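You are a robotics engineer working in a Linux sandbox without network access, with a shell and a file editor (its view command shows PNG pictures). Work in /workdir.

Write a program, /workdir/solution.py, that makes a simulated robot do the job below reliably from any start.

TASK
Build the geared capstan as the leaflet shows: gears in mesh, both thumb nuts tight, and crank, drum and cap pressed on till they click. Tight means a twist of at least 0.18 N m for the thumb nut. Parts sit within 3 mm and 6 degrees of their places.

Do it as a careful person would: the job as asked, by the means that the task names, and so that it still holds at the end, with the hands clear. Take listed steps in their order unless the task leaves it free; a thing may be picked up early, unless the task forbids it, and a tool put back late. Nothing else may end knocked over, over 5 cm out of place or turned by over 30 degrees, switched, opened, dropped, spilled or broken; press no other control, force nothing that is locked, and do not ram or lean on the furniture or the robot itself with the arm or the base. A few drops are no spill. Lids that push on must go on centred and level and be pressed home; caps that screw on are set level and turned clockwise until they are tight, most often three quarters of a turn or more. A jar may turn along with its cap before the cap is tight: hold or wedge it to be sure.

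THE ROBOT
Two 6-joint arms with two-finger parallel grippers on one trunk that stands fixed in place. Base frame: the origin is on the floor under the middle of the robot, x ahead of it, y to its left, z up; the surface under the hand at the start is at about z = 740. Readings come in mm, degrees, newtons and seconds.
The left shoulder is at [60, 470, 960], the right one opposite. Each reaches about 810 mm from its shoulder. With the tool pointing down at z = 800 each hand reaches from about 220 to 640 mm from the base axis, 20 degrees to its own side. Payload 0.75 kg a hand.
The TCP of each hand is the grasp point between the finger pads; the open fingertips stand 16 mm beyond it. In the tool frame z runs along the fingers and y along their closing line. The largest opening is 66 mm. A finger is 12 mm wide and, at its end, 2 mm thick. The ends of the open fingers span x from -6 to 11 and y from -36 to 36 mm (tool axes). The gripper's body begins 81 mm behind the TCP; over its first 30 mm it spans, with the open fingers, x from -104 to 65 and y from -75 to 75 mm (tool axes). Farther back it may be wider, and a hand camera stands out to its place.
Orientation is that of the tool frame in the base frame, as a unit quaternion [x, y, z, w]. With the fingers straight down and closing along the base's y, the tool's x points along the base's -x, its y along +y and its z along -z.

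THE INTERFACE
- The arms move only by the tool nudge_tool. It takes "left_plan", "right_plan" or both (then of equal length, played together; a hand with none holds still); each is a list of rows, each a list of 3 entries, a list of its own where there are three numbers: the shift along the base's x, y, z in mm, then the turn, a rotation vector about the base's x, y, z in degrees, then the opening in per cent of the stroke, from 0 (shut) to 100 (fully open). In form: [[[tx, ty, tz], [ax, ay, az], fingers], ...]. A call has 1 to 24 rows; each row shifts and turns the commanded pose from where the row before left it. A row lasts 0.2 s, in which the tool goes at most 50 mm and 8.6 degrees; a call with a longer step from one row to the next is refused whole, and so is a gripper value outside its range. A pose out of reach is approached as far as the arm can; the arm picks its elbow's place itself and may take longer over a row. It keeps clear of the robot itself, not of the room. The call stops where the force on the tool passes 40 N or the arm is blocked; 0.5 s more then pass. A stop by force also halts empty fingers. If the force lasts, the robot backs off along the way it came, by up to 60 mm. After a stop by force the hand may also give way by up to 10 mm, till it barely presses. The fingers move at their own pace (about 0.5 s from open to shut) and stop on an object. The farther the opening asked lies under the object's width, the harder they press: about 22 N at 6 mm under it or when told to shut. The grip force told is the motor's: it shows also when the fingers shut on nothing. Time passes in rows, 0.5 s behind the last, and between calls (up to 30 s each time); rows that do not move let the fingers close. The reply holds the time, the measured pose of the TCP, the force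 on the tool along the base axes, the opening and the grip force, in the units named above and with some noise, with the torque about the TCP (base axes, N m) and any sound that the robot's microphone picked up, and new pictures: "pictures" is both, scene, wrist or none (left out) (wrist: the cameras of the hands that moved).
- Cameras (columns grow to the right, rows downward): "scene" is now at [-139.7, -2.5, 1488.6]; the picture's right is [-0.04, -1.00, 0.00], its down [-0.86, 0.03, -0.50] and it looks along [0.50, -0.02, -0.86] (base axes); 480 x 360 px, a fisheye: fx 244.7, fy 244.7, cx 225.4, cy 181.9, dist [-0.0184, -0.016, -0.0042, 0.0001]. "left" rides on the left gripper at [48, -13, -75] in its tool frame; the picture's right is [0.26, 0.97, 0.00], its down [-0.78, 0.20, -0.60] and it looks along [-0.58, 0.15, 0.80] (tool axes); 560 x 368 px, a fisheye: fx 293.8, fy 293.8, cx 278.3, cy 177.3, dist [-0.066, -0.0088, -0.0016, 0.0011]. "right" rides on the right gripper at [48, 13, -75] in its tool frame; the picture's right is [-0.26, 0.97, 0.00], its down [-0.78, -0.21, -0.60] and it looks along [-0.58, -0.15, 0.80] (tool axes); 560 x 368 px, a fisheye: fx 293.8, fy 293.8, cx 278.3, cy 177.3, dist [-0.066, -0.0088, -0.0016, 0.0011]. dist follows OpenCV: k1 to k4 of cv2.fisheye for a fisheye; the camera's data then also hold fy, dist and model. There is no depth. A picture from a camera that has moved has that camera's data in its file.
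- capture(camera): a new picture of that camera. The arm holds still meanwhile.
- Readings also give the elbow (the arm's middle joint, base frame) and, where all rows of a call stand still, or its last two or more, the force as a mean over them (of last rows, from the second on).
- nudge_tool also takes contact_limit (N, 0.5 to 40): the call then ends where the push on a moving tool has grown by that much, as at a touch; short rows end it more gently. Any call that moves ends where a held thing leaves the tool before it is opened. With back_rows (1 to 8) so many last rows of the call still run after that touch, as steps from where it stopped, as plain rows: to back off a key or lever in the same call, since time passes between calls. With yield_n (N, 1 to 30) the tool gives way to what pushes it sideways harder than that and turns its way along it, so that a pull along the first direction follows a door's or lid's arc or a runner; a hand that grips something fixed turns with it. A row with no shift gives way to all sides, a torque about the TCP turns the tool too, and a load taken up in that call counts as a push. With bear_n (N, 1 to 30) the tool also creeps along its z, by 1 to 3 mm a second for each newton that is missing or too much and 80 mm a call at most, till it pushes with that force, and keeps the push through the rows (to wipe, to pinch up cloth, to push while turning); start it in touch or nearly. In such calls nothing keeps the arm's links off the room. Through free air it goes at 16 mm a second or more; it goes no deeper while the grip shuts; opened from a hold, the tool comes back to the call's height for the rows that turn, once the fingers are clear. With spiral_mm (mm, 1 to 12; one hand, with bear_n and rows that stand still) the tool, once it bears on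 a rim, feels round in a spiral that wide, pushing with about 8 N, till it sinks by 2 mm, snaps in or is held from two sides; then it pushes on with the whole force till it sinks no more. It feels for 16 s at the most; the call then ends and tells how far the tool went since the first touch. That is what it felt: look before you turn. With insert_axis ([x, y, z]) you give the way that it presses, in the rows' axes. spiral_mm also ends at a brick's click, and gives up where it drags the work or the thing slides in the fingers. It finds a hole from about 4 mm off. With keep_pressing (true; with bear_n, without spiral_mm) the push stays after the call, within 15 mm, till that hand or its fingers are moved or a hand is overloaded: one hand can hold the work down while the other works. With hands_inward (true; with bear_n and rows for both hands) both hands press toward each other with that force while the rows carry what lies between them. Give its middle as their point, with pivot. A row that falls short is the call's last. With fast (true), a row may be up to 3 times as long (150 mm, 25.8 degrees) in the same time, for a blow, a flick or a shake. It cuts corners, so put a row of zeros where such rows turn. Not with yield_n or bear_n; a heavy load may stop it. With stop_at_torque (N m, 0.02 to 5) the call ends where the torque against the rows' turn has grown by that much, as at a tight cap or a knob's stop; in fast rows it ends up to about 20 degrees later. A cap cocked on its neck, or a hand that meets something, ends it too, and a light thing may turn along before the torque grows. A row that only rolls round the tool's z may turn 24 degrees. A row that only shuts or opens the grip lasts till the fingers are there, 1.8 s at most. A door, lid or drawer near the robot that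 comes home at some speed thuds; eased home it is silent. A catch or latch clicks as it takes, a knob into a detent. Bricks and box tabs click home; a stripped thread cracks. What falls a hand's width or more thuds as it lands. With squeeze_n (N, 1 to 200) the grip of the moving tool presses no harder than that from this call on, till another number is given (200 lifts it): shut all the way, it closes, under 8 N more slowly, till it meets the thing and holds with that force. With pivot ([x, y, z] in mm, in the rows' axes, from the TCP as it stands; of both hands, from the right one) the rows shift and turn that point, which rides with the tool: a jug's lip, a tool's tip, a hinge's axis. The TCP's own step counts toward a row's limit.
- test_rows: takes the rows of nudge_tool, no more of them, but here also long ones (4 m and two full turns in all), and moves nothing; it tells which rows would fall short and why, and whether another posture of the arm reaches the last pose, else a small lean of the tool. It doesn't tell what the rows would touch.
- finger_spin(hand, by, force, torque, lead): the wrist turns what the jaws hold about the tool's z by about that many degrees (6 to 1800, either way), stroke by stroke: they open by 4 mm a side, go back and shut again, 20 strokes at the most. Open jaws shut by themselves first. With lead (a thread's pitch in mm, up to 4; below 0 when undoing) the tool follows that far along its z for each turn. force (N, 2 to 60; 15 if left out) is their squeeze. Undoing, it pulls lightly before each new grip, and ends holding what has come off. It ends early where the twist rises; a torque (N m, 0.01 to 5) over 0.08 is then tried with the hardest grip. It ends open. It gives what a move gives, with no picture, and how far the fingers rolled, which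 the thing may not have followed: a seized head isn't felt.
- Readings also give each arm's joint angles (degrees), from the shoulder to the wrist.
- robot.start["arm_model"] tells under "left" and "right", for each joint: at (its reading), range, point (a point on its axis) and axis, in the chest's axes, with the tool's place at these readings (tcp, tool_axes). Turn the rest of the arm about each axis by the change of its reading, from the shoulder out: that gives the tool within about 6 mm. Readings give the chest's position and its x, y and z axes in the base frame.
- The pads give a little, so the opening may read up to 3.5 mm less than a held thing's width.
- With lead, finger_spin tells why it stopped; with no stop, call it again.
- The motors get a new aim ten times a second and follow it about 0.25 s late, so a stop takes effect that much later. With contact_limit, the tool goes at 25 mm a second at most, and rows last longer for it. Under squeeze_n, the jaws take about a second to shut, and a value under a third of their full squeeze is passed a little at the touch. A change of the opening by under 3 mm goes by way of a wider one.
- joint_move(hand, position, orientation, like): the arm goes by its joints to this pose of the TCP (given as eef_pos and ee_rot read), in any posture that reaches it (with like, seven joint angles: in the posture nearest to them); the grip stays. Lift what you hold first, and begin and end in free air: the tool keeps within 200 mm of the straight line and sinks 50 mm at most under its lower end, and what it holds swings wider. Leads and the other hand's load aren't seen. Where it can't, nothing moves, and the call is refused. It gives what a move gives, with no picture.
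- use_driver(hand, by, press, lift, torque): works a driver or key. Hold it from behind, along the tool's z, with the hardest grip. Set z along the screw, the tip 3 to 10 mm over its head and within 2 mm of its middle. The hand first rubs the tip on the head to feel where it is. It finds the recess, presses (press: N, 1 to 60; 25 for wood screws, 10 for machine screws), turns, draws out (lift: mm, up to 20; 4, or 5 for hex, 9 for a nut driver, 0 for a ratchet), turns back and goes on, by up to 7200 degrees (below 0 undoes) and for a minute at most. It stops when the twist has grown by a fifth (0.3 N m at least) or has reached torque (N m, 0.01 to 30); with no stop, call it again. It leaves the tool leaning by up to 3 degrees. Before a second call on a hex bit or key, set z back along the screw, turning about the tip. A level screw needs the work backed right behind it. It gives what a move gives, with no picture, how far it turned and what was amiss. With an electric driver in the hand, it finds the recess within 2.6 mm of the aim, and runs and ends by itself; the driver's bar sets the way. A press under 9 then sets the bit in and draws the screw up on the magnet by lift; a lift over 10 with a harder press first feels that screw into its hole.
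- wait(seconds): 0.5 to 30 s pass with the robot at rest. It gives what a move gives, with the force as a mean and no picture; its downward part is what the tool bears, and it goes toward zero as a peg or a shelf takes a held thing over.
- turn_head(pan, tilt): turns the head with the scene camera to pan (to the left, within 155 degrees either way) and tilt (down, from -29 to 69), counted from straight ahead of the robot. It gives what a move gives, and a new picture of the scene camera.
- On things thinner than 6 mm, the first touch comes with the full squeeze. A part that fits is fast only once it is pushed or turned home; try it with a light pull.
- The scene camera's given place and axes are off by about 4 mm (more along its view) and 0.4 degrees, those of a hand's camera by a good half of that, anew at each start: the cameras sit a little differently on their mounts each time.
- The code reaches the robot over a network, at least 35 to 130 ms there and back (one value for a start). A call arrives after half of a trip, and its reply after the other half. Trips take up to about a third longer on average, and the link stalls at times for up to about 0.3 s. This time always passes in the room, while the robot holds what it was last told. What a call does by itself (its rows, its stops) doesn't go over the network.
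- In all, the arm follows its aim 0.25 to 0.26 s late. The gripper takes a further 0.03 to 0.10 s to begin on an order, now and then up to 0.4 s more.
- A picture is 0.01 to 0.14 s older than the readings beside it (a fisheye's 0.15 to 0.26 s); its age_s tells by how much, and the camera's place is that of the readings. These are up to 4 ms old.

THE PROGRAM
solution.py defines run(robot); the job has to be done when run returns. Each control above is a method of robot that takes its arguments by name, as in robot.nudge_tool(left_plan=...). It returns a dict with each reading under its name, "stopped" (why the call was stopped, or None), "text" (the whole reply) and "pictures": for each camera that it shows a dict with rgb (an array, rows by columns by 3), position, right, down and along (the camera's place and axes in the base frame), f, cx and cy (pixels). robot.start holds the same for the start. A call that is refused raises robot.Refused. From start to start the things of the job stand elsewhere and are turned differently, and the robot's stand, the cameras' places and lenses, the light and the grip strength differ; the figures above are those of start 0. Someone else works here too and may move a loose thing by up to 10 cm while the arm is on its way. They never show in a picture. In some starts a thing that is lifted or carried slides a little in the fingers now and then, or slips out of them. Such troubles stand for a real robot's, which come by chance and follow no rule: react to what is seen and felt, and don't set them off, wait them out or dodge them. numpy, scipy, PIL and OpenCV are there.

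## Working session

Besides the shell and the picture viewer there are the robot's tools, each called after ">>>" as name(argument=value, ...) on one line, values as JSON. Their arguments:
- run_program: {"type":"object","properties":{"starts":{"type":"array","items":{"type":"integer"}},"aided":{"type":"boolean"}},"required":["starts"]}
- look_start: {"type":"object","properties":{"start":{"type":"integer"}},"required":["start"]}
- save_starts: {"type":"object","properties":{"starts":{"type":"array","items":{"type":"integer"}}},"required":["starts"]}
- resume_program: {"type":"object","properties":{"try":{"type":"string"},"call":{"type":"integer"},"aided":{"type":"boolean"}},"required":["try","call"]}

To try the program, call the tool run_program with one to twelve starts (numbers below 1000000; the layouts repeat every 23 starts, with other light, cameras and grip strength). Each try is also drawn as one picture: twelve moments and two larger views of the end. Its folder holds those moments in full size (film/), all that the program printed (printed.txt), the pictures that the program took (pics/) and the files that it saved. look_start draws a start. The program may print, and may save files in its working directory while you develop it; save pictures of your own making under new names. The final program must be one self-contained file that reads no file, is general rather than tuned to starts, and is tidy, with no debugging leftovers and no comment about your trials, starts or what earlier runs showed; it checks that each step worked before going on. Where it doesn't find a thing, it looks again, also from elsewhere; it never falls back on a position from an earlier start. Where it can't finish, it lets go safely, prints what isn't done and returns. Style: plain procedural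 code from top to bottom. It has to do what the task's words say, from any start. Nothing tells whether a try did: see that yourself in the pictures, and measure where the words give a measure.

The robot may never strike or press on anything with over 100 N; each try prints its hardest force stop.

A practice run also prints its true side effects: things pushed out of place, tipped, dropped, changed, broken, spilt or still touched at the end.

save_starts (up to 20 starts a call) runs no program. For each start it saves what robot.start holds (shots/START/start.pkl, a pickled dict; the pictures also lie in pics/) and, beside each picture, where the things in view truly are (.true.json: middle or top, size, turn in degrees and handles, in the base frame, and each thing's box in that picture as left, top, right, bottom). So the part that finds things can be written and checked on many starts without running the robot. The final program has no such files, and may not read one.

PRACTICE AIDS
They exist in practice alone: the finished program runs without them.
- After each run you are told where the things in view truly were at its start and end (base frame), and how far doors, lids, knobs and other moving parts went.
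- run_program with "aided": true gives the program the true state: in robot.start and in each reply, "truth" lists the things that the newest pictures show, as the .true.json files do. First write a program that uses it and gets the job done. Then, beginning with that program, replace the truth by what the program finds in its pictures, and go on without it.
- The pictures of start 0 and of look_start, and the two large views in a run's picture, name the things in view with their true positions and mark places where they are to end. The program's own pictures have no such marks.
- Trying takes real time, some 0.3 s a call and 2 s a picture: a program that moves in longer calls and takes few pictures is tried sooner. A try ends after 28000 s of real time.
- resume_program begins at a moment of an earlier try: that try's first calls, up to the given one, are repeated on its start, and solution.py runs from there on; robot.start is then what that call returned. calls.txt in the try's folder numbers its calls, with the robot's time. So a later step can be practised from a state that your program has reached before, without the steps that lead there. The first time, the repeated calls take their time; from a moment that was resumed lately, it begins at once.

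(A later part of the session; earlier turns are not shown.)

>>> run_program(starts=[472,473,474,475,476,477,478,479,480,481,482,463], aided=true)

```text
start 472: the program ran to its end; ended at 1314 s after 773 calls; force stops 0; side effects: none; picture: runs/035_start472/film.png
truly, at the start (base frame, mm): drive pinion middle [405.0, 324.0, 766.0], turned 120.0 degrees; double gear middle [342.0, 482.0, 750.0], turned 79.0 degrees; double gear middle [522.0, -232.0, 750.0], turned 74.0 degrees; output gear middle [606.0, 119.0, 755.0], turned 105.0 degrees; long spacer middle [595.0, 469.0, 751.0], turned 0.0 degrees; bridge pillar middle [347.0, 362.0, 757.0], turned 111.0 degrees; bridge pillar middle [368.0, 36.0, 757.0], turned -100.0 degrees; bridge bar middle [320.0, 194.0, 744.0], turned -84.0 degrees; thumb nut middle [348.0, -155.0, 747.0], turned -56.0 degrees; thumb nut middle [365.0, -10.0, 747.0], turned -176.0 degrees; hand crank middle [415.0, -85.0, 754.0], turned 180.0 degrees; capstan drum middle [370.0, -259.0, 763.0], turned -104.0 degrees; drum cap middle [574.0, -31.0, 748.0], turned -4.0 degrees; capstan bedplate middle [445.0, 100.0, 775.0], turned -90.0 degrees; capstan leaflet middle [766.0, 133.0, 873.0], turned -88.0 degrees; launch motor middle [270.0, -361.0, 750.0], turned -96.0 degrees
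truly, at the end (base frame, mm): double gear middle [424.0, 133.0, 762.0], turned -77.0 degrees; double gear middle [417.0, 98.0, 773.0], turned 4.0 degrees; output gear middle [410.0, 62.0, 789.0], turned -2.0 degrees; bridge pillar middle [401.0, 18.0, 769.0], turned 169.0 degrees; bridge bar middle [420.0, 116.0, 790.0], turned -101.0 degrees; thumb nut middle [401.0, 17.0, 802.0], turned -159.0 degrees; thumb nut middle [440.0, 213.0, 802.0], turned 28.0 degrees; hand crank middle [431.0, 168.0, 812.0], turned 103.0 degrees; capstan drum middle [410.0, 62.0, 820.0], turned -160.0 degrees; drum cap middle [410.0, 62.0, 844.0], turned -4.0 degrees; steering servo middle [265.0, -450.0, 753.0], turned -82.0 degrees; launch motor middle [270.0, -361.0, 750.0], turned -96.0 degrees; trim weight middle [345.0, -465.0, 748.0], turned -95.0 degrees; launch battery middle [345.0, -370.0, 750.0], turned -86.0 degrees; deck bollard middle [440.0, -450.0, 750.0], turned -90.0 degrees; deck bollard middle [440.0, -370.0, 750.0], turned -90.0 degrees
Setback: the thumb nut is not where it was.
built

start 473: the program ran to its end; ended at 1462 s after 853 calls; force stops 0; side effects: none; picture: runs/035_start473/film.png
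truly, at the start (base frame, mm): drive pinion middle [554.0, 95.0, 766.0], turned -169.0 degrees; double gear middle [265.0, 190.0, 750.0], turned -146.0 degrees; double gear middle [535.0, -209.0, 750.0], turned -10.0 degrees; output gear middle [392.0, -79.0, 755.0], turned -114.0 degrees; long spacer middle [419.0, 313.0, 751.0], turned -5.0 degrees; bridge pillar middle [525.0, 179.0, 757.0], turned -117.0 degrees; bridge pillar middle [457.0, 349.0, 757.0], turned 6.0 degrees; bridge bar middle [307.0, 9.0, 744.0], turned 91.0 degrees; thumb nut middle [563.0, 47.0, 747.0], turned 177.0 degrees; thumb nut middle [358.0, -156.0, 747.0], turned 94.0 degrees; hand crank middle [548.0, -121.0, 754.0], turned 100.0 degrees; capstan drum middle [361.0, -259.0, 763.0], turned -79.0 degrees; drum cap middle [412.0, -150.0, 748.0], turned -142.0 degrees; capstan bedplate middle [445.0, 100.0, 775.0], turned -90.0 degrees; launch motor middle [270.0, -361.0, 750.0], turned -96.0 degrees; launch battery middle [345.0, -370.0, 750.0], turned -86.0 degrees
truly, at the end (base frame, mm): drive pinion middle [433.0, 171.0, 778.0], turned 40.0 degrees; double gear middle [426.0, 136.0, 762.0], turned 127.0 degrees; double gear middle [419.0, 101.0, 773.0], turned 54.0 degrees; output gear middle [412.0, 65.0, 789.0], turned -178.0 degrees; bridge pillar middle [403.0, 21.0, 769.0], turned 132.0 degrees; bridge bar middle [422.0, 119.0, 790.0], turned 79.0 degrees; thumb nut middle [442.0, 216.0, 802.0], turned 11.0 degrees; thumb nut middle [403.0, 20.0, 802.0], turned 14.0 degrees; hand crank middle [433.0, 171.0, 812.0], turned 20.0 degrees; capstan drum middle [412.0, 65.0, 820.0], turned -127.0 degrees; drum cap middle [412.0, 65.0, 844.0], turned 151.0 degrees; steering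 servo middle [265.0, -450.0, 753.0], turned -82.0 degrees; launch motor middle [270.0, -361.0, 750.0], turned -96.0 degrees; trim weight middle [345.0, -465.0, 748.0], turned -95.0 degrees; launch battery middle [345.0, -370.0, 750.0], turned -86.0 degrees; deck bollard middle [440.0, -450.0, 750.0], turned -90.0 degrees
Setback: the cap has slipped out of the fingers.
built

start 474: the program ran to its end; ended at 1278 s after 736 calls; force stops 0; side effects: none; picture: runs/035_start474/film.png
truly, at the start (base frame, mm): drive pinion middle [594.0, 349.0, 766.0], turned -159.0 degrees; double gear middle [556.0, 164.0, 750.0], turned -29.0 degrees; double gear middle [599.0, -313.0, 750.0], turned -55.0 degrees; output gear middle [490.0, -275.0, 755.0], turned -77.0 degrees; short spacer middle [485.0, 294.0, 745.0], turned -26.0 degrees; bridge pillar middle [441.0, 337.0, 757.0], turned -69.0 degrees; bridge bar middle [305.0, 158.0, 744.0], turned 107.0 degrees; thumb nut middle [346.0, -84.0, 747.0], turned -134.0 degrees; thumb nut middle [385.0, -239.0, 747.0], turned -56.0 degrees; hand crank middle [591.0, 0.0, 754.0], turned -116.0 degrees; capstan drum middle [314.0, -259.0, 763.0], turned -111.0 degrees; drum cap middle [357.0, -162.0, 748.0], turned -34.0 degrees; capstan bedplate middle [445.0, 100.0, 775.0], turned -90.0 degrees; launch battery middle [345.0, -370.0, 750.0], turned -86.0 degrees; launch motor middle [271.0, -360.0, 750.0], turned -96.0 degrees; deck bollard middle [440.0, -370.0, 750.0], turned -90.0 degrees
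truly, at the end (base frame, mm): drive pinion middle [435.0, 171.0, 778.0], turned 89.0 degrees; double gear middle [429.0, 135.0, 762.0], turned -121.0 degrees; double gear middle [422.0, 100.0, 773.0], turned -92.0 degrees; output gear middle [416.0, 65.0, 789.0], turned -118.0 degrees; bridge pillar middle [407.0, 20.0, 769.0], turned 172.0 degrees; bridge bar middle [425.0, 119.0, 790.0], turned 80.0 degrees; thumb nut middle [444.0, 216.0, 802.0], turned 128.0 degrees; thumb nut middle [408.0, 19.0, 802.0], turned -110.0 degrees; hand crank middle [435.0, 171.0, 812.0], turned 78.0 degrees; capstan drum middle [416.0, 65.0, 820.0], turned -153.0 degrees; drum cap middle [416.0, 65.0, 844.0], turned -101.0 degrees; steering servo middle [265.0, -450.0, 753.0], turned -82.0 degrees; launch motor middle [271.0, -360.0, 750.0], turned -96.0 degrees; trim weight middle [345.0, -465.0, 748.0], turned -95.0 degrees; launch battery middle [345.0, -370.0, 750.0], turned -86.0 degrees; deck bollard middle [440.0, -450.0, 750.0], turned -90.0 degrees
built

start 475: the program ran to its end; ended at 1254 s after 697 calls; force stops 0; side effects: none; picture: runs/035_start475/film.png
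truly, at the start (base frame, mm): drive pinion middle [315.0, 461.0, 766.0], turned -87.0 degrees; double gear middle [546.0, 259.0, 750.0], turned 171.0 degrees; double gear middle [263.0, -55.0, 750.0], turned -26.0 degrees; output gear middle [547.0, 129.0, 755.0], turned -167.0 degrees; short spacer middle [362.0, 59.0, 745.0], turned 15.0 degrees; long spacer middle [480.0, 280.0, 751.0], turned 135.0 degrees; bridge pillar middle [440.0, 327.0, 757.0], turned 57.0 degrees; bridge pillar middle [505.0, 353.0, 757.0], turned 33.0 degrees; bridge bar middle [297.0, 190.0, 744.0], turned -90.0 degrees; thumb nut middle [657.0, -217.0, 747.0], turned 94.0 degrees; thumb nut middle [529.0, 40.0, 747.0], turned -165.0 degrees; hand crank middle [519.0, -146.0, 754.0], turned 95.0 degrees; capstan drum middle [447.0, -230.0, 763.0], turned -106.0 degrees; drum cap middle [366.0, -247.0, 748.0], turned 170.0 degrees; capstan bedplate middle [445.0, 100.0, 775.0], turned -90.0 degrees; launch motor middle [270.0, -361.0, 750.0], turned -96.0 degrees
truly, at the end (base frame, mm): drive pinion middle [432.0, 169.0, 778.0], turned 107.0 degrees; double gear middle [425.0, 133.0, 762.0], turned 67.0 degrees; double gear middle [418.0, 98.0, 773.0], turned -142.0 degrees; output gear middle [412.0, 62.0, 789.0], turned 101.0 degrees; bridge pillar middle [403.0, 17.0, 769.0], turned -88.0 degrees; bridge bar middle [421.0, 116.0, 790.0], turned -101.0 degrees; thumb nut middle [403.0, 17.0, 802.0], turned 13.0 degrees; thumb nut middle [440.0, 213.0, 802.0], turned -180.0 degrees; hand crank middle [432.0, 169.0, 812.0], turned 54.0 degrees; capstan drum middle [412.0, 62.0, 820.0], turned -137.0 degrees; drum cap middle [412.0, 62.0, 844.0], turned 129.0 degrees; steering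 servo middle [265.0, -450.0, 753.0], turned -82.0 degrees; launch motor middle [270.0, -361.0, 750.0], turned -96.0 degrees; trim weight middle [345.0, -465.0, 748.0], turned -95.0 degrees; launch battery middle [345.0, -370.0, 750.0], turned -86.0 degrees; deck bollard middle [440.0, -450.0, 750.0], turned -90.0 degrees
built

start 476: the program ran to its end; ended at 1208 s after 733 calls; force stops 0; side effects: none; picture: runs/035_start476/film.png
truly, at the start (base frame, mm): drive pinion middle [386.0, 273.0, 766.0], turned -55.0 degrees; double gear middle [298.0, 458.0, 750.0], turned -129.0 degrees; double gear middle [422.0, -137.0, 750.0], turned 66.0 degrees; output gear middle [598.0, -203.0, 755.0], turned 85.0 degrees; short spacer middle [251.0, 340.0, 745.0], turned -56.0 degrees; long spacer middle [594.0, 287.0, 751.0], turned 152.0 degrees; bridge pillar middle [452.0, 388.0, 757.0], turned 136.0 degrees; bridge pillar middle [371.0, 178.0, 757.0], turned 89.0 degrees; bridge bar middle [252.0, 87.0, 744.0], turned -96.0 degrees; thumb nut middle [427.0, -282.0, 747.0], turned 39.0 degrees; thumb nut middle [320.0, -5.0, 747.0], turned -115.0 degrees; hand crank middle [564.0, 111.0, 754.0], turned 134.0 degrees; capstan drum middle [333.0, -84.0, 763.0], turned -122.0 degrees; drum cap middle [540.0, -24.0, 748.0], turned -20.0 degrees; capstan bedplate middle [445.0, 100.0, 775.0], turned -90.0 degrees; launch battery middle [345.0, -370.0, 750.0], turned -86.0 degrees
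truly, at the end (base frame, mm): drive pinion middle [434.0, 171.0, 778.0], turned 174.0 degrees; double gear middle [428.0, 136.0, 762.0], turned 94.0 degrees; double gear middle [421.0, 100.0, 773.0], turned 24.0 degrees; output gear middle [414.0, 65.0, 789.0], turned 33.0 degrees; bridge pillar middle [405.0, 20.0, 769.0], turned 6.0 degrees; bridge bar middle [424.0, 119.0, 790.0], turned -101.0 degrees; thumb nut middle [405.0, 20.0, 802.0], turned -17.0 degrees; thumb nut middle [443.0, 216.0, 802.0], turned 154.0 degrees; hand crank middle [434.0, 171.0, 812.0], turned 12.0 degrees; capstan drum middle [414.0, 65.0, 820.0], turned 171.0 degrees; drum cap middle [414.0, 65.0, 844.0], turned -90.0 degrees; steering servo middle [265.0, -450.0, 753.0], turned -82.0 degrees; launch motor middle [270.0, -361.0, 750.0], turned -96.0 degrees; trim weight middle [345.0, -465.0, 748.0], turned -95.0 degrees; launch battery middle [345.0, -370.0, 750.0], turned -86.0 degrees; deck bollard middle [440.0, -450.0, 750.0], turned -90.0 degrees
built

start 477: the program ran to its end; ended at 1346 s after 775 calls; force stops 0; side effects: none; picture: runs/035_start477/film.png
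truly, at the start (base frame, mm): drive pinion middle [518.0, -84.0, 766.0], turned -165.0 degrees; double gear middle [574.0, 338.0, 750.0], turned -24.0 degrees; double gear middle [353.0, -84.0, 750.0], turned -138.0 degrees; output gear middle [568.0, -229.0, 755.0], turned 105.0 degrees; short spacer middle [426.0, 434.0, 745.0], turned 62.0 degrees; long spacer middle [454.0, 306.0, 751.0], turned -139.0 degrees; bridge pillar middle [264.0, 246.0, 757.0], turned 118.0 degrees; bridge bar middle [316.0, 106.0, 744.0], turned -119.0 degrees; thumb nut middle [284.0, -129.0, 747.0], turned -161.0 degrees; thumb nut middle [451.0, -157.0, 747.0], turned 142.0 degrees; hand crank middle [466.0, -262.0, 754.0], turned -142.0 degrees; capstan drum middle [529.0, -158.0, 763.0], turned -175.0 degrees; drum cap middle [396.0, -301.0, 748.0], turned -167.0 degrees; launch battery middle [345.0, -370.0, 750.0], turned -86.0 degrees; launch motor middle [270.0, -361.0, 750.0], turned -96.0 degrees; deck bollard middle [440.0, -370.0, 750.0], turned -90.0 degrees
truly, at the end (base frame, mm): double gear middle [426.0, 136.0, 762.0], turned -140.0 degrees; double gear middle [420.0, 100.0, 773.0], turned 12.0 degrees; output gear middle [414.0, 65.0, 789.0], turned 8.0 degrees; bridge pillar middle [406.0, 20.0, 769.0], turned -10.0 degrees; bridge bar middle [423.0, 119.0, 790.0], turned 80.0 degrees; thumb nut middle [441.0, 216.0, 802.0], turned 31.0 degrees; thumb nut middle [406.0, 19.0, 802.0], turned 57.0 degrees; hand crank middle [432.0, 171.0, 812.0], turned 172.0 degrees; capstan drum middle [414.0, 65.0, 820.0], turned 129.0 degrees; drum cap middle [414.0, 65.0, 844.0], turned 46.0 degrees; steering servo middle [265.0, -450.0, 753.0], turned -82.0 degrees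; launch motor middle [270.0, -361.0, 750.0], turned -96.0 degrees; trim weight middle [345.0, -465.0, 748.0], turned -95.0 degrees; launch battery middle [345.0, -370.0, 750.0], turned -86.0 degrees; deck bollard middle [440.0, -450.0, 750.0], turned -90.0 degrees; deck bollard middle [440.0, -370.0, 750.0], turned -90.0 degrees
Setback: the pinion is not where it was.
built

start 478: the program ran to its end; ended at 1415 s after 791 calls; force stops 0; side effects: none; picture: runs/035_start478/film.png
truly, at the start (base frame, mm): drive pinion middle [460.0, 467.0, 766.0], turned -101.0 degrees; double gear middle [594.0, 51.0, 750.0], turned -129.0 degrees; double gear middle [442.0, -119.0, 750.0], turned 108.0 degrees; output gear middle [608.0, 168.0, 755.0], turned 1.0 degrees; short spacer middle [502.0, 0.0, 745.0], turned -117.0 degrees; long spacer middle [291.0, 148.0, 751.0], turned -100.0 degrees; bridge pillar middle [286.0, 417.0, 757.0], turned 76.0 degrees; bridge pillar middle [489.0, 356.0, 757.0], turned 104.0 degrees; bridge bar middle [352.0, 123.0, 744.0], turned -88.0 degrees; thumb nut middle [467.0, -185.0, 747.0], turned -70.0 degrees; thumb nut middle [440.0, -41.0, 747.0], turned 98.0 degrees; hand crank middle [529.0, -156.0, 754.0], turned 89.0 degrees; capstan drum middle [545.0, -262.0, 763.0], turned -160.0 degrees; drum cap middle [323.0, -48.0, 748.0], turned 169.0 degrees; capstan bedplate middle [495.0, 150.0, 775.0], turned -90.0 degrees; launch motor middle [321.0, -310.0, 750.0], turned -96.0 degrees
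truly, at the end (base frame, mm): double gear middle [472.0, 182.0, 762.0], turned -92.0 degrees; double gear middle [465.0, 147.0, 773.0], turned 62.0 degrees; output gear middle [457.0, 111.0, 789.0], turned -111.0 degrees; bridge pillar middle [448.0, 66.0, 769.0], turned -29.0 degrees; bridge bar middle [468.0, 165.0, 790.0], turned -102.0 degrees; thumb nut middle [448.0, 66.0, 802.0], turned -124.0 degrees; thumb nut middle [489.0, 262.0, 802.0], turned 14.0 degrees; hand crank middle [479.0, 217.0, 812.0], turned 41.0 degrees; capstan drum middle [457.0, 111.0, 820.0], turned 120.0 degrees; drum cap middle [458.0, 111.0, 844.0], turned 115.0 degrees; steering servo middle [315.0, -400.0, 753.0], turned -82.0 degrees; trim weight middle [395.0, -415.0, 748.0], turned -95.0 degrees; launch motor middle [321.0, -310.0, 750.0], turned -96.0 degrees; main deck middle [345.0, -585.0, 758.0], turned -88.0 degrees; launch battery middle [395.0, -320.0, 750.0], turned -86.0 degrees; deck bollard middle [490.0, -400.0, 750.0], turned -90.0 degrees
Setback: the blue gear is not where it was.
Setback: the thumb nut has slipped out of the fingers.
built

start 479: the program ran to its end; ended at 1545 s after 942 calls; force stops 0; side effects: none; picture: runs/035_start479/film.png
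truly, at the start (base frame, mm): drive pinion middle [606.0, 60.0, 766.0], turned -40.0 degrees; double gear middle [323.0, 493.0, 750.0], turned 48.0 degrees; double gear middle [513.0, -163.0, 750.0], turned 58.0 degrees; output gear middle [397.0, -271.0, 755.0], turned 144.0 degrees; short spacer middle [510.0, 293.0, 745.0], turned -82.0 degrees; long spacer middle [386.0, 75.0, 751.0], turned 35.0 degrees; bridge pillar middle [595.0, 287.0, 757.0], turned -129.0 degrees; bridge pillar middle [423.0, 26.0, 757.0], turned 66.0 degrees; bridge bar middle [355.0, 227.0, 744.0], turned 72.0 degrees; thumb nut middle [312.0, 49.0, 747.0], turned 111.0 degrees; thumb nut middle [338.0, -78.0, 747.0], turned -24.0 degrees; hand crank middle [524.0, -313.0, 754.0], turned -81.0 degrees; capstan drum middle [415.0, -174.0, 763.0], turned -99.0 degrees; drum cap middle [310.0, -246.0, 748.0], turned -160.0 degrees; launch battery middle [395.0, -370.0, 750.0], turned -86.0 degrees; launch motor middle [321.0, -360.0, 750.0], turned -96.0 degrees
truly, at the end (base frame, mm): double gear middle [463.0, 130.0, 762.0], turned -101.0 degrees; double gear middle [451.0, 96.0, 773.0], turned -71.0 degrees; output gear middle [438.0, 63.0, 789.0], turned 36.0 degrees; bridge pillar middle [423.0, 19.0, 769.0], turned 92.0 degrees; bridge bar middle [457.0, 114.0, 790.0], turned -110.0 degrees; thumb nut middle [491.0, 207.0, 802.0], turned 0.0 degrees; thumb nut middle [423.0, 19.0, 802.0], turned -117.0 degrees; hand crank middle [475.0, 164.0, 812.0], turned -71.0 degrees; capstan drum middle [438.0, 63.0, 820.0], turned -161.0 degrees; drum cap middle [438.0, 63.0, 844.0], turned 141.0 degrees; steering servo middle [315.0, -450.0, 753.0], turned -82.0 degrees; launch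 motor middle [321.0, -360.0, 750.0], turned -96.0 degrees; trim weight middle [395.0, -465.0, 748.0], turned -95.0 degrees; launch battery middle [395.0, -370.0, 750.0], turned -86.0 degrees; main deck middle [345.0, -635.0, 758.0], turned -88.0 degrees; deck bollard middle [490.0, -450.0, 750.0], turned -90.0 degrees
Setback: the thumb nut does not get tight.
built

start 480: the program ran to its end; ended at 1323 s after 772 calls; force stops 0; side effects: none; picture: runs/035_start480/film.png
truly, at the start (base frame, mm): drive pinion middle [482.0, 391.0, 766.0], turned 161.0 degrees; double gear middle [531.0, 296.0, 750.0], turned -19.0 degrees; double gear middle [480.0, -297.0, 750.0], turned -40.0 degrees; output gear middle [537.0, -88.0, 755.0], turned -107.0 degrees; short spacer middle [324.0, -91.0, 745.0], turned -65.0 degrees; long spacer middle [318.0, 278.0, 751.0], turned 53.0 degrees; bridge pillar middle [561.0, 361.0, 757.0], turned 127.0 degrees; bridge pillar middle [515.0, 228.0, 757.0], turned 81.0 degrees; bridge bar middle [287.0, 128.0, 744.0], turned 106.0 degrees; thumb nut middle [540.0, 49.0, 747.0], turned -143.0 degrees; thumb nut middle [328.0, -29.0, 747.0], turned -158.0 degrees; hand crank middle [397.0, -232.0, 754.0], turned 172.0 degrees; capstan drum middle [397.0, -168.0, 763.0], turned -59.0 degrees; drum cap middle [432.0, -97.0, 748.0], turned -24.0 degrees; capstan bedplate middle [445.0, 100.0, 775.0], turned -90.0 degrees; capstan leaflet middle [754.0, 162.0, 873.0], turned -95.0 degrees
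truly, at the end (base frame, mm): double gear middle [427.0, 135.0, 762.0], turned -154.0 degrees; double gear middle [419.0, 100.0, 773.0], turned 177.0 degrees; output gear middle [410.0, 65.0, 789.0], turned -49.0 degrees; bridge pillar middle [400.0, 21.0, 769.0], turned -32.0 degrees; bridge bar middle [423.0, 118.0, 790.0], turned 77.0 degrees; thumb nut middle [400.0, 21.0, 802.0], turned 83.0 degrees; thumb nut middle [446.0, 215.0, 802.0], turned 4.0 degrees; hand crank middle [435.0, 171.0, 812.0], turned 155.0 degrees; capstan drum middle [410.0, 65.0, 820.0], turned -127.0 degrees; drum cap middle [410.0, 65.0, 844.0], turned -94.0 degrees; steering servo middle [265.0, -450.0, 753.0], turned -82.0 degrees; launch motor middle [270.0, -361.0, 750.0], turned -96.0 degrees; trim weight middle [345.0, -465.0, 748.0], turned -95.0 degrees; launch battery middle [345.0, -370.0, 750.0], turned -86.0 degrees; deck bollard middle [440.0, -450.0, 750.0], turned -90.0 degrees; deck bollard middle [440.0, -370.0, 750.0], turned -90.0 degrees
Setback: the yellow gear is not where it was.
built

start 481: the program ran to its end; ended at 1603 s after 861 calls; force stops 0; side effects: none; picture: runs/035_start481/film.png
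truly, at the start (base frame, mm): drive pinion middle [439.0, 416.0, 766.0], turned -139.0 degrees; double gear middle [638.0, 293.0, 750.0], turned -97.0 degrees; double gear middle [634.0, -34.0, 750.0], turned -173.0 degrees; output gear middle [313.0, -73.0, 755.0], turned 151.0 degrees; short spacer middle [408.0, 3.0, 745.0], turned 122.0 degrees; long spacer middle [350.0, 156.0, 751.0], turned 2.0 degrees; bridge pillar middle [303.0, 281.0, 757.0], turned 81.0 degrees; bridge bar middle [399.0, 184.0, 744.0], turned 91.0 degrees; thumb nut middle [632.0, -253.0, 747.0], turned 5.0 degrees; thumb nut middle [593.0, -153.0, 747.0], turned 82.0 degrees; hand crank middle [499.0, -98.0, 754.0], turned -46.0 degrees; capstan drum middle [400.0, -189.0, 763.0], turned -67.0 degrees; drum cap middle [365.0, 2.0, 748.0], turned 59.0 degrees; capstan bedplate middle [495.0, 150.0, 775.0], turned -90.0 degrees; launch motor middle [320.0, -311.0, 750.0], turned -96.0 degrees; launch battery middle [395.0, -320.0, 750.0], turned -86.0 degrees
truly, at the end (base frame, mm): double gear middle [476.0, 193.0, 762.0], turned 157.0 degrees; double gear middle [468.0, 158.0, 773.0], turned -159.0 degrees; output gear middle [460.0, 123.0, 789.0], turned 76.0 degrees; bridge pillar middle [450.0, 78.0, 769.0], turned 115.0 degrees; bridge bar middle [472.0, 176.0, 790.0], turned 77.0 degrees; thumb nut middle [450.0, 78.0, 802.0], turned -152.0 degrees; thumb nut middle [494.0, 273.0, 802.0], turned -18.0 degrees; hand crank middle [483.0, 228.0, 812.0], turned -110.0 degrees; capstan drum middle [460.0, 123.0, 820.0], turned -110.0 degrees; drum cap middle [460.0, 123.0, 844.0], turned -32.0 degrees; steering servo middle [315.0, -400.0, 753.0], turned -82.0 degrees; launch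 motor middle [320.0, -311.0, 750.0], turned -96.0 degrees; trim weight middle [395.0, -415.0, 748.0], turned -95.0 degrees; main deck middle [345.0, -585.0, 758.0], turned -88.0 degrees; launch battery middle [395.0, -320.0, 750.0], turned -86.0 degrees; deck bollard middle [490.0, -400.0, 750.0], turned -90.0 degrees
Setback: the short spacer is not where it was.
Setback: the thumb nut rests in another way than was thought.
Setback: the thumb nut rests in another way than was thought.
Setback: the thumb nut rests in another way than was thought.
Setback: the thumb nut rests in another way than was thought.
built

start 482: the program ran to its end; ended at 1282 s after 761 calls; force stops 0; side effects: none; picture: runs/035_start482/film.png
truly, at the start (base frame, mm): drive pinion middle [569.0, 186.0, 766.0], turned 146.0 degrees; double gear middle [369.0, 382.0, 750.0], turned 63.0 degrees; double gear middle [566.0, 49.0, 750.0], turned 160.0 degrees; output gear middle [337.0, 1.0, 755.0], turned 175.0 degrees; long spacer middle [470.0, 350.0, 751.0], turned -120.0 degrees; bridge pillar middle [538.0, 316.0, 757.0], turned -56.0 degrees; bridge bar middle [308.0, 212.0, 744.0], turned -86.0 degrees; thumb nut middle [544.0, -96.0, 747.0], turned -71.0 degrees; thumb nut middle [298.0, -155.0, 747.0], turned -133.0 degrees; hand crank middle [445.0, -74.0, 754.0], turned 17.0 degrees; capstan drum middle [417.0, -145.0, 763.0], turned -9.0 degrees; drum cap middle [352.0, -230.0, 748.0], turned 106.0 degrees; capstan bedplate middle [445.0, 150.0, 775.0], turned -90.0 degrees; launch battery middle [345.0, -320.0, 750.0], turned -86.0 degrees; launch motor middle [270.0, -311.0, 750.0], turned -96.0 degrees; steering servo middle [265.0, -400.0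, 753.0], turned -82.0 degrees
truly, at the end (base frame, mm): double gear middle [436.0, 170.0, 762.0], turned -54.0 degrees; double gear middle [433.0, 134.0, 773.0], turned 51.0 degrees; output gear middle [431.0, 99.0, 789.0], turned 104.0 degrees; long spacer middle [431.0, 98.0, 763.0], turned 123.0 degrees; bridge pillar middle [427.0, 53.0, 769.0], turned -168.0 degrees; bridge bar middle [435.0, 153.0, 790.0], turned -94.0 degrees; thumb nut middle [427.0, 53.0, 802.0], turned 176.0 degrees; thumb nut middle [442.0, 252.0, 802.0], turned -174.0 degrees; hand crank middle [439.0, 206.0, 812.0], turned -62.0 degrees; capstan drum middle [431.0, 99.0, 820.0], turned -67.0 degrees; drum cap middle [431.0, 99.0, 844.0], turned 42.0 degrees; steering servo middle [265.0, -400.0, 753.0], turned -82.0 degrees; trim weight middle [345.0, -415.0, 748.0], turned -95.0 degrees; launch motor middle [270.0, -311.0, 750.0], turned -96.0 degrees; main deck middle [295.0, -585.0, 758.0], turned -88.0 degrees; launch battery middle [345.0, -320.0, 750.0], turned -86.0 degrees
Setback: the long spacer is not where it was.
built

start 463: the program ran to its end; ended at 1241 s after 729 calls; force stops 0; side effects: none; picture: runs/035_start463/film.png
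truly, at the start (base frame, mm): drive pinion middle [492.0, 438.0, 766.0], turned -52.0 degrees; double gear middle [561.0, 342.0, 750.0], turned -131.0 degrees; double gear middle [550.0, 38.0, 750.0], turned 50.0 degrees; output gear middle [515.0, -73.0, 755.0], turned 159.0 degrees; long spacer middle [441.0, 410.0, 751.0], turned -56.0 degrees; bridge pillar middle [408.0, 350.0, 757.0], turned -139.0 degrees; bridge pillar middle [306.0, 317.0, 757.0], turned -72.0 degrees; bridge bar middle [326.0, 91.0, 744.0], turned 98.0 degrees; thumb nut middle [320.0, -110.0, 747.0], turned -163.0 degrees; thumb nut middle [255.0, 146.0, 747.0], turned 4.0 degrees; hand crank middle [567.0, -214.0, 754.0], turned -72.0 degrees; capstan drum middle [363.0, -284.0, 763.0], turned 4.0 degrees; drum cap middle [423.0, -83.0, 748.0], turned 76.0 degrees; capstan bedplate middle [445.0, 100.0, 775.0], turned -90.0 degrees; launch battery middle [345.0, -370.0, 750.0], turned -86.0 degrees; launch motor middle [270.0, -361.0, 750.0], turned -96.0 degrees
truly, at the end (base frame, mm): drive pinion middle [432.0, 177.0, 778.0], turned 179.0 degrees; double gear middle [426.0, 142.0, 762.0], turned 118.0 degrees; double gear middle [419.0, 107.0, 773.0], turned -27.0 degrees; output gear middle [412.0, 71.0, 789.0], turned -156.0 degrees; bridge pillar middle [403.0, 26.0, 769.0], turned 121.0 degrees; bridge bar middle [422.0, 124.0, 790.0], turned 79.0 degrees; thumb nut middle [403.0, 26.0, 802.0], turned 126.0 degrees; thumb nut middle [442.0, 222.0, 802.0], turned -136.0 degrees; hand crank middle [432.0, 177.0, 812.0], turned -123.0 degrees; capstan drum middle [412.0, 71.0, 820.0], turned -90.0 degrees; drum cap middle [412.0, 71.0, 844.0], turned 9.0 degrees; steering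 servo middle [265.0, -450.0, 753.0], turned -82.0 degrees; launch motor middle [270.0, -361.0, 750.0], turned -96.0 degrees; trim weight middle [345.0, -465.0, 748.0], turned -95.0 degrees; launch battery middle [345.0, -370.0, 750.0], turned -86.0 degrees; deck bollard middle [440.0, -450.0, 750.0], turned -90.0 degrees
Setback: the bridge bar has slipped out of the fingers.
built
```

```bash
cd /workdir/runs; n=$(grep -n "===== thumb nut" 035_start479/notes.txt | head -1 | cut -d: -f1); sed -n "$n,\$p" 035_start479/notes.txt | grep -v "plate\|checkpoint" | cut -c1-250 | head -130
```

```text
[371] ===== thumb nut 634.6
[373] rests thumb nut 0.92 0.85 [('upturned nut', 0.47, 0.45), ('nut on edge', 0.31, 0.11)]
[373] hover thumb nut 0.92 0.85 [ 1.26 -1.32 -0.2 ]
[379] rests thumb nut 0.8 0.75 [('upturned nut', 0.38, 0.36), ('nut on edge', 0.35, 0.15)]
[379] at grasp thumb nut 0.8 0.75 [ 0.25 -0.11 -0.6 ] [ 0.57 -0.63  0.56 -0.31  0.14  0.09]
[380] width 24.6
[383] held thumb nut 0.83 [ 0.58  0.02 -0.6   0.11  4.3  -0.1 ]
[385] seek t 657.0 [ -0.49 101.14  66.38] F [2.8, -0.3, 3.4] M [-0.01, 0.07, 0.12] w 24.6  []
[386] slide t 658.0 [ -0.05 100.46  61.17] F [1.4, -0.3, 7.1] M [0.08, 0.11, 0.13] w 24.6  []
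[387] held thumb nut 0.89 [ 0.57 -0.02 -0.04  0.12  3.26 -0.31]
[387] nut on [ 0.09  1.21 61.42] 3.26
[388] stroke 56.24 56.24 [0.09, 0.03, 0.11] [7.9, -6.2, -2.3] 24.4 [ -0.38 100.52  64.38]  [(-35.0, 808.0)]
[393] stroke 240.02 183.78 [0.14, 0.09, 0.14] [11.3, -6.4, 0.1] 24.4 [ -0.22 102.62  66.77]  [(139.0, 807.0)]
[399] stroke 423.92 183.9 [0.04, 0.13, 0.17] [11.4, -5.9, -0.5] 24.4 [  0.18 101.98  65.08]  [(-44.0, 807.0)]
[406] stroke 608.02 184.1 [0.03, -0.05, 0.16] [8.5, -3.8, -3.5] 24.4 [  0.25 101.23  64.63]  [(134.0, 806.0)]
[413] stroke 792.3 184.28 [0.1, 0.11, 0.16] [8.6, -4.9, -0.8] 24.4 [  0.39 102.09  64.49]  [(-46.0, 806.0)]
[420] stroke 976.57 184.27 [0.06, -0.1, 0.14] [4.6, -3.0, -0.7] 24.4 [  0.24 101.69  64.06]  [(133.0, 805.0)]
[427] stroke 1160.44 183.86 [0.23, 0.13, 0.1] [9.9, -6.7, 0.4] 24.4 [  0.44 102.23  62.95]  [(-48.0, 805.0)]
[433] stroke 1343.87 183.44 [-0.08, 0.12, 0.17] [5.2, -3.1, -0.2] 24.4 [  0.64 102.38  62.9 ]  [(133.0, 804.0)]
[440] stroke 1527.69 183.82 [0.09, 0.25, 0.18] [10.8, -5.2, -1.9] 24.4 [  0.56 101.98  62.55]  [(-46.0, 804.0)]
[447] stroke 1712.41 184.72 [0.05, -0.23, 0.1] [4.6, -3.9, 0.1] 24.6 [ -0.24 100.7   60.63]  [(133.0, 803.0)]
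[457] stroke 1897.11 184.7 [0.15, 0.23, 0.11] [10.0, -5.6, -0.1] 24.4 [  0.64 102.47  62.5 ]  [(-45.0, 803.0)]
[465] stroke 2081.42 184.31 [-0.06, -0.22, 0.15] [10.2, -6.4, -7.0] 24.4 [ -0.52 100.04  59.52]  [(134.0, 802.0)]
[473] stroke 2204.58 123.16 [0.09, 0.09, 0.22] [13.8, -7.1, -0.4] 24.6 [-0.15 99.89 59.91]  [(14.0, 802.0)]
[479] stroke 2223.84 19.26 [-0.07, -0.02, -0.25] [4.7, -1.4, 1.8] 24.6 [  0.49 100.81  60.76] stopped in row 4 (left hand): the torque grew by the amount  [(2.0, 802.0)]
[486] stroke 2246.59 22.76 [-0.06, 0.03, 0.44] [-3.5, 1.3, 3.2] 24.6 [-0.31 99.18 60.61]  [(2.0, 802.0)]
[492] stroke 2267.18 20.58 [-0.08, -0.04, -0.23] [1.8, 0.4, 0.1] 24.6 [  0.09 100.57  60.83] stopped in row 3 (left hand): the torque grew by the amount  [(2.0, 802.0)]
[500] stroke 2290.43 23.25 [0.07, -0.07, -0.11] [2.2, -0.7, 1.0] 24.6 [-0.95 97.52 62.09] stopped in row 4 (left hand): the torque grew by the amount  [(1.0, 802.0)]
[508] stroke 2306.1 15.67 [-0.09, -0.04, 0.19] [-9.5, 6.3, 3.1] 24.6 [  0.13 100.12  60.33]  [(1.0, 802.0)]
[514] stroke 2322.31 16.21 [-0.14, -0.19, 0.2] [-8.8, 4.2, 0.0] 24.6 [  0.84 101.66  60.14]  [(1.0, 802.0)]
[518] on pin thumb nut 0.82 221.85 [-0.26 -0.32 -0.18]
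[518] ===== thumb nut 890.1
[521] rests thumb nut 0.91 0.85 [('upturned nut', 0.47, 0.45), ('nut on edge', 0.36, 0.16)]
[521] hover thumb nut 0.91 0.85 [ 0.42  0.08 -0.04]
[529] rests thumb nut 0.8 0.75 [('upturned nut', 0.27, 0.2), ('nut on edge', 0.49, 0.22)]
[529] at grasp thumb nut 0.8 0.75 [0.3  0.37 0.05] [-0.33  0.22  0.74  0.1   0.06 -0.41]
[530] width 24.4
[533] held thumb nut 0.79 [-0.48 -0.02  0.14  0.08 -0.65 -0.01]
[535] set down thumb nut [310.95 -10.54 739.61] 0.1 1.5
[541] rests thumb nut 0.94 0.87 [('upturned nut', 0.49, 0.47), ('nut on edge', 0.41, 0.13)]
[541] hover thumb nut 0.94 0.87 [-1.09  0.28 -0.37]
[549] rests thumb nut 0.78 0.74 [('upturned nut', 0.3, 0.29), ('nut on edge', 0.27, 0.12)]
[549] at grasp thumb nut 0.78 0.74 [ 0.36  0.14 -0.87] [ 1.76 -1.22 -0.15  0.06 -0.15  0.37]
[550] width 24.9
[553] held thumb nut 0.75 [-0.21  0.04 -0.54 -0.06  3.37  0.25]
[559] seek t 952.4 [ -1.17 -99.66  67.9 ] F [-8.1, 8.1, 3.7] M [-0.11, -0.22, -0.14] w 24.9  []
[560] seek t 955.2 [ -1.86 -98.4   62.3 ] F [-5.6, 7.8, 0.5] M [-0.12, -0.15, -0.05] w 24.6  []
[561] slide t 956.2 [ -1.24 -99.42  59.69] F [6.3, -8.2, 5.1] M [0.05, -0.14, -0.17] w 24.6  []
[562] held thumb nut 0.92 [-1.06  0.07 -0.27  0.16  1.4   0.37]
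[562] nut on [-0.49 -0.21 60.39] 1.26
[563] stroke 58.0 58.0 [-0.16, -0.12, 0.17] [-13.0, 14.8, -8.9] 24.6 [  -3.51 -100.25   62.84]  [(-154.0, 808.0)]
[573] stroke 242.27 184.27 [-0.14, -0.18, 0.1] [0.5, -1.8, -11.6] 24.4 [  0.1  -98.77  63.97]  [(24.0, 807.0)]
[582] stroke 426.14 183.87 [-0.11, -0.01, 0.18] [8.2, -8.6, -1.0] 24.4 [  0.64 -97.87  65.32]  [(-156.0, 807.0)]
[590] stroke 609.99 183.86 [-0.12, -0.23, 0.14] [-3.1, 3.5, -1.1] 24.4 [  0.69 -98.26  64.94]  [(25.0, 806.0)]
[600] stroke 794.07 184.07 [-0.12, -0.06, 0.16] [9.4, -10.9, -3.2] 24.4 [ -0.52 -99.1   64.4 ]  [(-156.0, 806.0)]
[609] stroke 978.14 184.07 [-0.04, 0.17, 0.18] [0.0, -0.8, -5.2] 24.4 [ -0.28 -99.01  65.15]  [(24.0, 805.0)]
[622] stroke 1162.13 183.99 [-0.1, -0.12, 0.15] [6.5, -5.8, -5.9] 24.4 [  0.16 -98.69  60.34]  [(-156.0, 805.0)]
[628] stroke 1346.04 183.91 [0.02, -0.11, 0.14] [7.6, -9.6, -6.5] 24.4 [ -0.41 -97.94  61.1 ]  [(23.0, 804.0)]
[634] stroke 1529.45 183.41 [-0.17, -0.1, 0.18] [7.7, -8.2, -4.1] 24.4 [  0.07 -98.73  61.32]  [(-157.0, 804.0)]
[640] stroke 1713.51 184.06 [0.1, -0.12, 0.13] [12.6, -15.0, 0.5] 24.4 [  1.04 -98.66  63.06]  [(24.0, 803.0)]
[645] stroke 1897.7 184.18 [0.03, -0.04, 0.15] [3.2, -4.8, -0.1] 24.4 [  0.66 -98.81  60.81]  [(-156.0, 803.0)]
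[651] stroke 2081.39 183.69 [-0.2, -0.02, 0.2] [4.0, -5.0, 1.0] 24.4 [   0.27 -100.44   61.32]  [(24.0, 802.0)]
[660] stroke 2205.13 123.74 [-0.02, -0.15, 0.21] [9.0, -11.0, -0.4] 24.6 [  -0.27 -100.88   60.08]  [(-96.0, 802.0)]
[667] stroke 2229.24 24.12 [0.15, 0.1, 0.35] [-3.8, 4.0, 2.8] 24.6 [   0.26 -100.1    60.63]  [(-112.0, 802.0)]
[673] stroke 2252.95 23.71 [0.15, 0.08, 0.3] [-9.0, 9.5, 4.3] 24.6 [  -0.21 -100.22   60.25]  [(-113.0, 802.0)]
[679] stroke 2276.2 23.25 [-0.03, -0.13, 0.26] [-10.0, 11.3, 0.4] 24.6 [  0.32 -99.1   61.57]  [(-113.0, 802.0)]
[685] stroke 2299.18 22.98 [0.15, 0.02, 0.24] [1.5, -1.6, 1.4] 24.6 [  1.05 -98.96  59.19]  [(-114.0, 802.0)]
[691] stroke 2322.58 23.4 [-0.04, 0.09, 0.3] [-10.7, 11.1, 0.3] 24.6 [  1.21 -98.86  60.72]  [(-114.0, 802.0)]
[698] stroke 2346.13 23.56 [0.07, -0.02, 0.2] [-9.6, 11.9, 4.4] 24.6 [  -0.84 -100.54   62.15]  [(-114.0, 802.0)]
[705] stroke 2369.7 23.57 [0.0, -0.11, 0.29] [-9.5, 10.4, 1.1] 24.4 [  -1.14 -101.58   59.76]  [(-114.0, 802.0)]
[711] stroke 2393.38 23.68 [0.1, -0.03, 0.25] [-4.9, 5.6, -0.4] 24.6 [  0.66 -99.06  58.6 ]  [(-115.0, 802.0)]
[720] stroke 2417.43 24.05 [-0.08, -0.14, 0.23] [-10.3, 11.7, 1.8] 24.6 [  2.23 -99.2   62.4 ]  [(-115.0, 802.0)]
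[726] stroke 2441.25 23.81 [-0.25, -0.1, 0.32] [-9.6, 11.1, 0.1] 24.6 [ -0.39 -99.91  60.28]  [(-115.0, 802.0)]
[734] stroke 2465.21 23.97 [0.07, 0.02, 0.26] [-6.1, 6.5, 0.2] 24.6 [  -0.9  -101.     59.45]  [(-115.0, 802.0)]
[741] stroke 2489.1 23.88 [0.01, 0.15, 0.23] [-2.9, 2.0, 3.2] 24.6 [  0.45 -99.52  60.39]  [(-115.0, 802.0)]
[748] stroke 2513.2 24.1 [0.13, 0.04, 0.28] [-5.6, 6.3, 1.4] 24.6 [  -0.36 -100.36   61.32]  [(-115.0, 802.0)]
[756] stroke 2537.37 24.17 [-0.09, -0.11, 0.27] [-7.9, 10.0, 0.5] 24.6 [  0.36 -99.97  60.02]  [(-116.0, 802.0)]
[756] SETBACK the thumb nut does not get tight
[762] on pin thumb nut 0.8 220.84 [-0.26 -0.03 -0.26]
[768] at grasp thumb nut 0.9 0.0 [ 0.03  0.3  -0.06] [ 0.83 -0.53  1.09 -0.31 -0.05  0.12]
[769] width 24.9
[778] stroke 2561.66 24.29 [0.11, 0.02, 0.23] [-4.9, 6.3, 1.4] 24.6 [  0.69 -99.67  61.32]  [(-116.0, 802.0)]
[784] stroke 2585.11 23.45 [0.08, -0.01, 0.27] [-7.6, 9.9, 1.0] 24.6 [  -0.15 -100.08   60.04]  [(-116.0, 802.0)]
[790] stroke 2609.12 24.02 [-0.07, 0.03, 0.25] [-11.1, 14.3, -0.1] 24.6 [  0.62 -98.43  60.28]  [(-116.0, 802.0)]
[798] stroke 2612.83 3.7 [-0.11, -0.16, -0.17] [-10.1, 11.7, -1.9] 24.9 [  0.28 -99.49  61.05] stopped in row 3 (left hand): the torque grew by the amount  [(-116.0, 802.0)]
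[806] stroke 2636.44 23.61 [0.02, 0.06, 0.17] [-2.7, 2.7, 1.2] 24.6 [  0.54 -99.45  58.92]  [(-117.0, 802.0)]
[813] stroke 2638.97 2.53 [-0.11, -0.03, -0.11] [4.7, -3.7, 1.0] 24.9 [  1.34 -98.44  61.1 ] stopped in row 3 (left hand): the torque grew by the amount  [(-117.0, 802.0)]
[819] stroke 2641.25 2.28 [-0.11, -0.12, -0.16] [-11.2, 13.0, -2.2] 24.9 [   0.26 -100.19   58.55] stopped in row 3 (left hand): the torque grew by the amount  [(-117.0, 802.0)]
[825] stroke 2656.71 15.46 [0.13, 0.24, 0.22] [3.0, -4.6, 6.6] 25.2 [  1.14 -99.69  60.94]  [(-117.0, 802.0)]
[835] stroke 2672.62 15.92 [-0.05, 0.03, 0.23] [-10.3, 12.2, 0.7] 25.2 [  1.14 -98.59  62.64]  [(-117.0, 802.0)]
[839] on pin thumb nut 0.79 215.91 [-0.04 -0.22  0.2 ]
[839] ===== crank 1358.0
[842] hover crank 0.9 0.85 [0.63 2.76 0.44]
[847] at grasp crank 0.89 0.83 [0.32 0.32 0.25] [ 0.52 -0.06  0.65  0.21 -0.07 -0.08]
[848] width 38.9
[852] held crank 0.88 [-0.15  0.13 -0.07 -0.19  1.13  0.08]
[854] set down crank [311.24 -10.81 740.57] 0.09 1.5
[860] hover crank 0.91 0.84 [-0.64  0.65 -0.  ]
[864] at grasp crank 0.9 0.79 [-0.05 -0.27 -0.14] [ 0.19 -0.71 -0.17 -0.16 -0.1  -0.09]
[865] width 38.9
[868] held crank 0.87 [-0.87 -0.06 -0.29  0.46  0.62 -0.31]
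[870] seek t 1416.4 [-1.77 54.9  61.06] F [1.9, -0.8, 4.1] M [0.11, 0.04, 0.09] w 38.9  []
[871] press t 1419.1 [-1.04 54.93 57.33] F [9.1, -8.0, 6.3] M [-0.03, -0.19, 0.04] w 38.9  ['heard: snap']
[875] on pin crank 0.91 341.48 [-0.44  0.5   0.14]
[875] ===== drum 1423.8
[878] hover drum 0.92 0.9 [0.14 0.49 0.42]
[881] at grasp drum 0.85 0.82 [0.06 0.45 0.67] [ 0.56 -0.1  -0.29 -0.02  0.13 -0.02]
[882] width 31.0
[885] held drum 0.85 [ 0.29  0.2  -0.02  0.02  0.03  1.07]
[887] set down drum [313.98 -11.48 740.32] 0.25 1.5
[893] hover drum 0.88 0.86 [-0.13  0.69 -0.3 ]
[897] at grasp drum 0.9 0.88 [-0.16 -0.07  0.01] [-0.36  0.3  -0.57  0.22 -0.08 -0.14]
[898] width 31.0
[901] held drum 0.78 [-0.32  1.64 -1.17 -2.93  0.15  1.12]
[903] seek t 1475.2 [ -0.89 -53.17  57.14] F [5.5, -7.0, 1.3] M [-0.01, -0.12, -0.01] w 30.7  ['heard: snap']
[904] press t 1476.2 [ -0.64 -53.07  56.81] F [5.5, -5.0, 9.9] M [0.06, -0.01, 0.1] w 30.7  []
[908] on pin drum 0.91 409.8 [-0.45 -0.16  0.86]
[908] ===== cap 1481.3
[911] hover cap 0.57 0.51 [-0.11  0.54  0.02]
[914] at grasp cap 0.6 0.54 [0.39 0.13 0.12] [-0.96  0.33 -0.23 -0.14  0.02 -0.24]
[915] width 21.2
[918] held cap 0.73 [ 0.02 -0.04  0.71  0.01  0.41  0.11]
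[920] set down cap [289.29 -21.1  739.11] 0.26 1.5
[926] hover cap 0.46 0.41 [-1.25  0.66 -0.13]
[929] at grasp cap 0.72 0.64 [-0.26 -0.41 -0.43] [-0.54  0.85 -0.49 -0.16  0.19  0.12]
[930] width 20.9
[933] held cap 0.84 [-0.34  0.13  0.61  0.01 -0.5   0.26]
[935] seek t 1531.6 [ -1.52 -53.68  97.05] F [-2.7, 2.0, 2.9] M [-0.06, 0.05, 0.13] w 20.9  []
[936] press t 1534.2 [ -0.64 -53.7   94.95] F [-2.1, 2.4, 5.8] M [-0.23, -0.28, -0.04] w 20.9  ['heard: snap']
[940] on pin cap 0.65 157.98 [-1.03 -0.15  0.9 ]
```

```bash
cd /workdir/runs; grep "rests\|SETBACK\|=====\|set down\|is thumb\|is nut" 035_start481/notes.txt | cut -c1-200
```

```text
[71] is thumb nut 0.66 [ 602.16 -155.26]
[71] is thumb nut 0.65 [ 637.99 -253.81]
[88] ===== short spacer 218.9
[90] SETBACK the short spacer is not where it was
[122] ===== long spacer 275.7
[142] ===== pinion 306.5
[167] ===== blue gear 346.3
[178] set down blue gear [590.66 349.71 740.19] 0.13 1.5
[203] ===== yellow gear 401.3
[222] set down yellow gear [289.92  20.42 740.62] 0.41 1.5
[244] ===== output gear 472.1
[261] set down output gear [290.74 -19.93 741.07] 0.28 5
[284] ===== pillar 536.0
[306] ===== pillar 567.2
[335] ===== bridge bar 618.8
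[355] ===== thumb nut 645.9
[358] rests thumb nut 0.91 0.82 [('upturned nut', 0.45, 0.43), ('nut on edge', 0.47, 0.24)]
[362] rests thumb nut 0.47 0.41 [('upturned nut', 0.42, 0.26), ('nut on edge', 0.26, 0.05)]
[362] SETBACK the thumb nut rests in another way than was thought
[369] rests upturned nut 0.47 0.43 [('thumb nut', 0.49, 0.44), ('nut on edge', 0.61, 0.5)]
[375] rests upturned nut 0.44 0.17 [('thumb nut', 0.64, 0.48), ('nut on edge', 0.2, 0.02)]
[381] set down nut on edge [370.57  70.57 740.22] 0.33 1.5
[387] rests nut on edge 0.73 0.6 [('thumb nut', 0.39, 0.27), ('upturned nut', 0.29, 0.21)]
[389] rests nut on edge 0.76 0.62 [('thumb nut', 0.32, 0.23), ('upturned nut', 0.3, 0.22)]
[394] rests nut on edge 0.59 0.25 [('thumb nut', 0.28, 0.17), ('upturned nut', 0.24, 0.04)]
[399] set down nut on edge [370.71  79.96 739.54] 0.4 1.5
[405] rests thumb nut 0.79 0.7 [('upturned nut', 0.7, 0.65), ('nut on edge', 0.35, 0.12)]
[405] SETBACK the thumb nut rests in another way than was thought
[410] rests upturned nut 0.64 0.56 [('thumb nut', 0.62, 0.5), ('nut on edge', 0.41, 0.3)]
[413] rests upturned nut 0.64 0.59 [('thumb nut', 0.54, 0.44), ('nut on edge', 0.25, 0.05)]
[419] set down nut on edge [360.19  80.07 739.21] 0.29 1.5
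[424] rests nut on edge 0.92 0.79 [('thumb nut', 0.45, 0.29), ('upturned nut', 0.26, 0.18)]
[427] rests nut on edge 0.96 0.79 [('thumb nut', 0.32, 0.22), ('upturned nut', 0.23, 0.14)]
[432] set down nut on edge [360.24  83.79 739.57] 0.96 1.5
[438] rests thumb nut 0.98 0.9 [('upturned nut', 0.52, 0.49), ('nut on edge', 0.28, 0.12)]
[441] rests thumb nut 0.79 0.75 [('upturned nut', 0.43, 0.41), ('nut on edge', 0.36, 0.17)]
[552] ===== thumb nut 1040.0
[555] rests thumb nut 0.91 0.83 [('upturned nut', 0.48, 0.46), ('nut on edge', 0.45, 0.23)]
[562] rests thumb nut 0.47 0.4 [('upturned nut', 0.45, 0.4), ('nut on edge', 0.38, 0.07)]
[562] SETBACK the thumb nut rests in another way than was thought
[569] rests upturned nut 0.45 0.33 [('thumb nut', 0.5, 0.43), ('nut on edge', 0.44, 0.32)]
[576] rests upturned nut 0.37 0.13 [('thumb nut', 0.44, 0.14), ('nut on edge', 0.27, 0.04)]
[581] set down nut on edge [299.86 -10.84 738.48] 0.44 1.5
[587] rests nut on edge 0.64 0.57 [('thumb nut', 0.33, 0.22), ('upturned nut', 0.29, 0.2)]
[589] rests nut on edge 0.76 0.66 [('thumb nut', 0.3, 0.21), ('upturned nut', 0.29, 0.19)]
[594] rests nut on edge 0.7 0.66 [('thumb nut', 0.3, 0.22), ('upturned nut', 0.32, 0.19)]
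[599] set down nut on edge [290.66 -21.21 740.1 ] 0.52 1.5
[604] rests thumb nut 0.75 0.66 [('upturned nut', 0.72, 0.66), ('nut on edge', 0.38, 0.14)]
[604] SETBACK the thumb nut rests in another way than was thought
[609] rests upturned nut 0.7 0.63 [('thumb nut', 0.65, 0.53), ('nut on edge', 0.67, 0.49)]
[615] rests upturned nut 0.64 0.36 [('thumb nut', 0.56, 0.35), ('nut on edge', 0.39, 0.02)]
[621] set down nut on edge [299.94 -10.53 740.55] 0.52 1.5
[626] rests nut on edge 0.8 0.71 [('thumb nut', 0.35, 0.23), ('upturned nut', 0.29, 0.18)]
[629] rests nut on edge 0.81 0.77 [('thumb nut', 0.27, 0.2), ('upturned nut', 0.24, 0.16)]
[634] set down nut on edge [299.96  -1.56 739.51] 0.53 1.5
[639] rests thumb nut 0.92 0.85 [('upturned nut', 0.43, 0.41), ('nut on edge', 0.43, 0.19)]
[642] rests thumb nut 0.76 0.72 [('upturned nut', 0.28, 0.26), ('nut on edge', 0.39, 0.16)]
[768] ===== crank 1441.2
[781] set down crank [302.25 -10.95 740.73] 0.01 1.5
[803] ===== drum 1504.1
[818] set down drum [290.96 -19.67 740.98] 0.28 5
[841] ===== cap 1568.2
```

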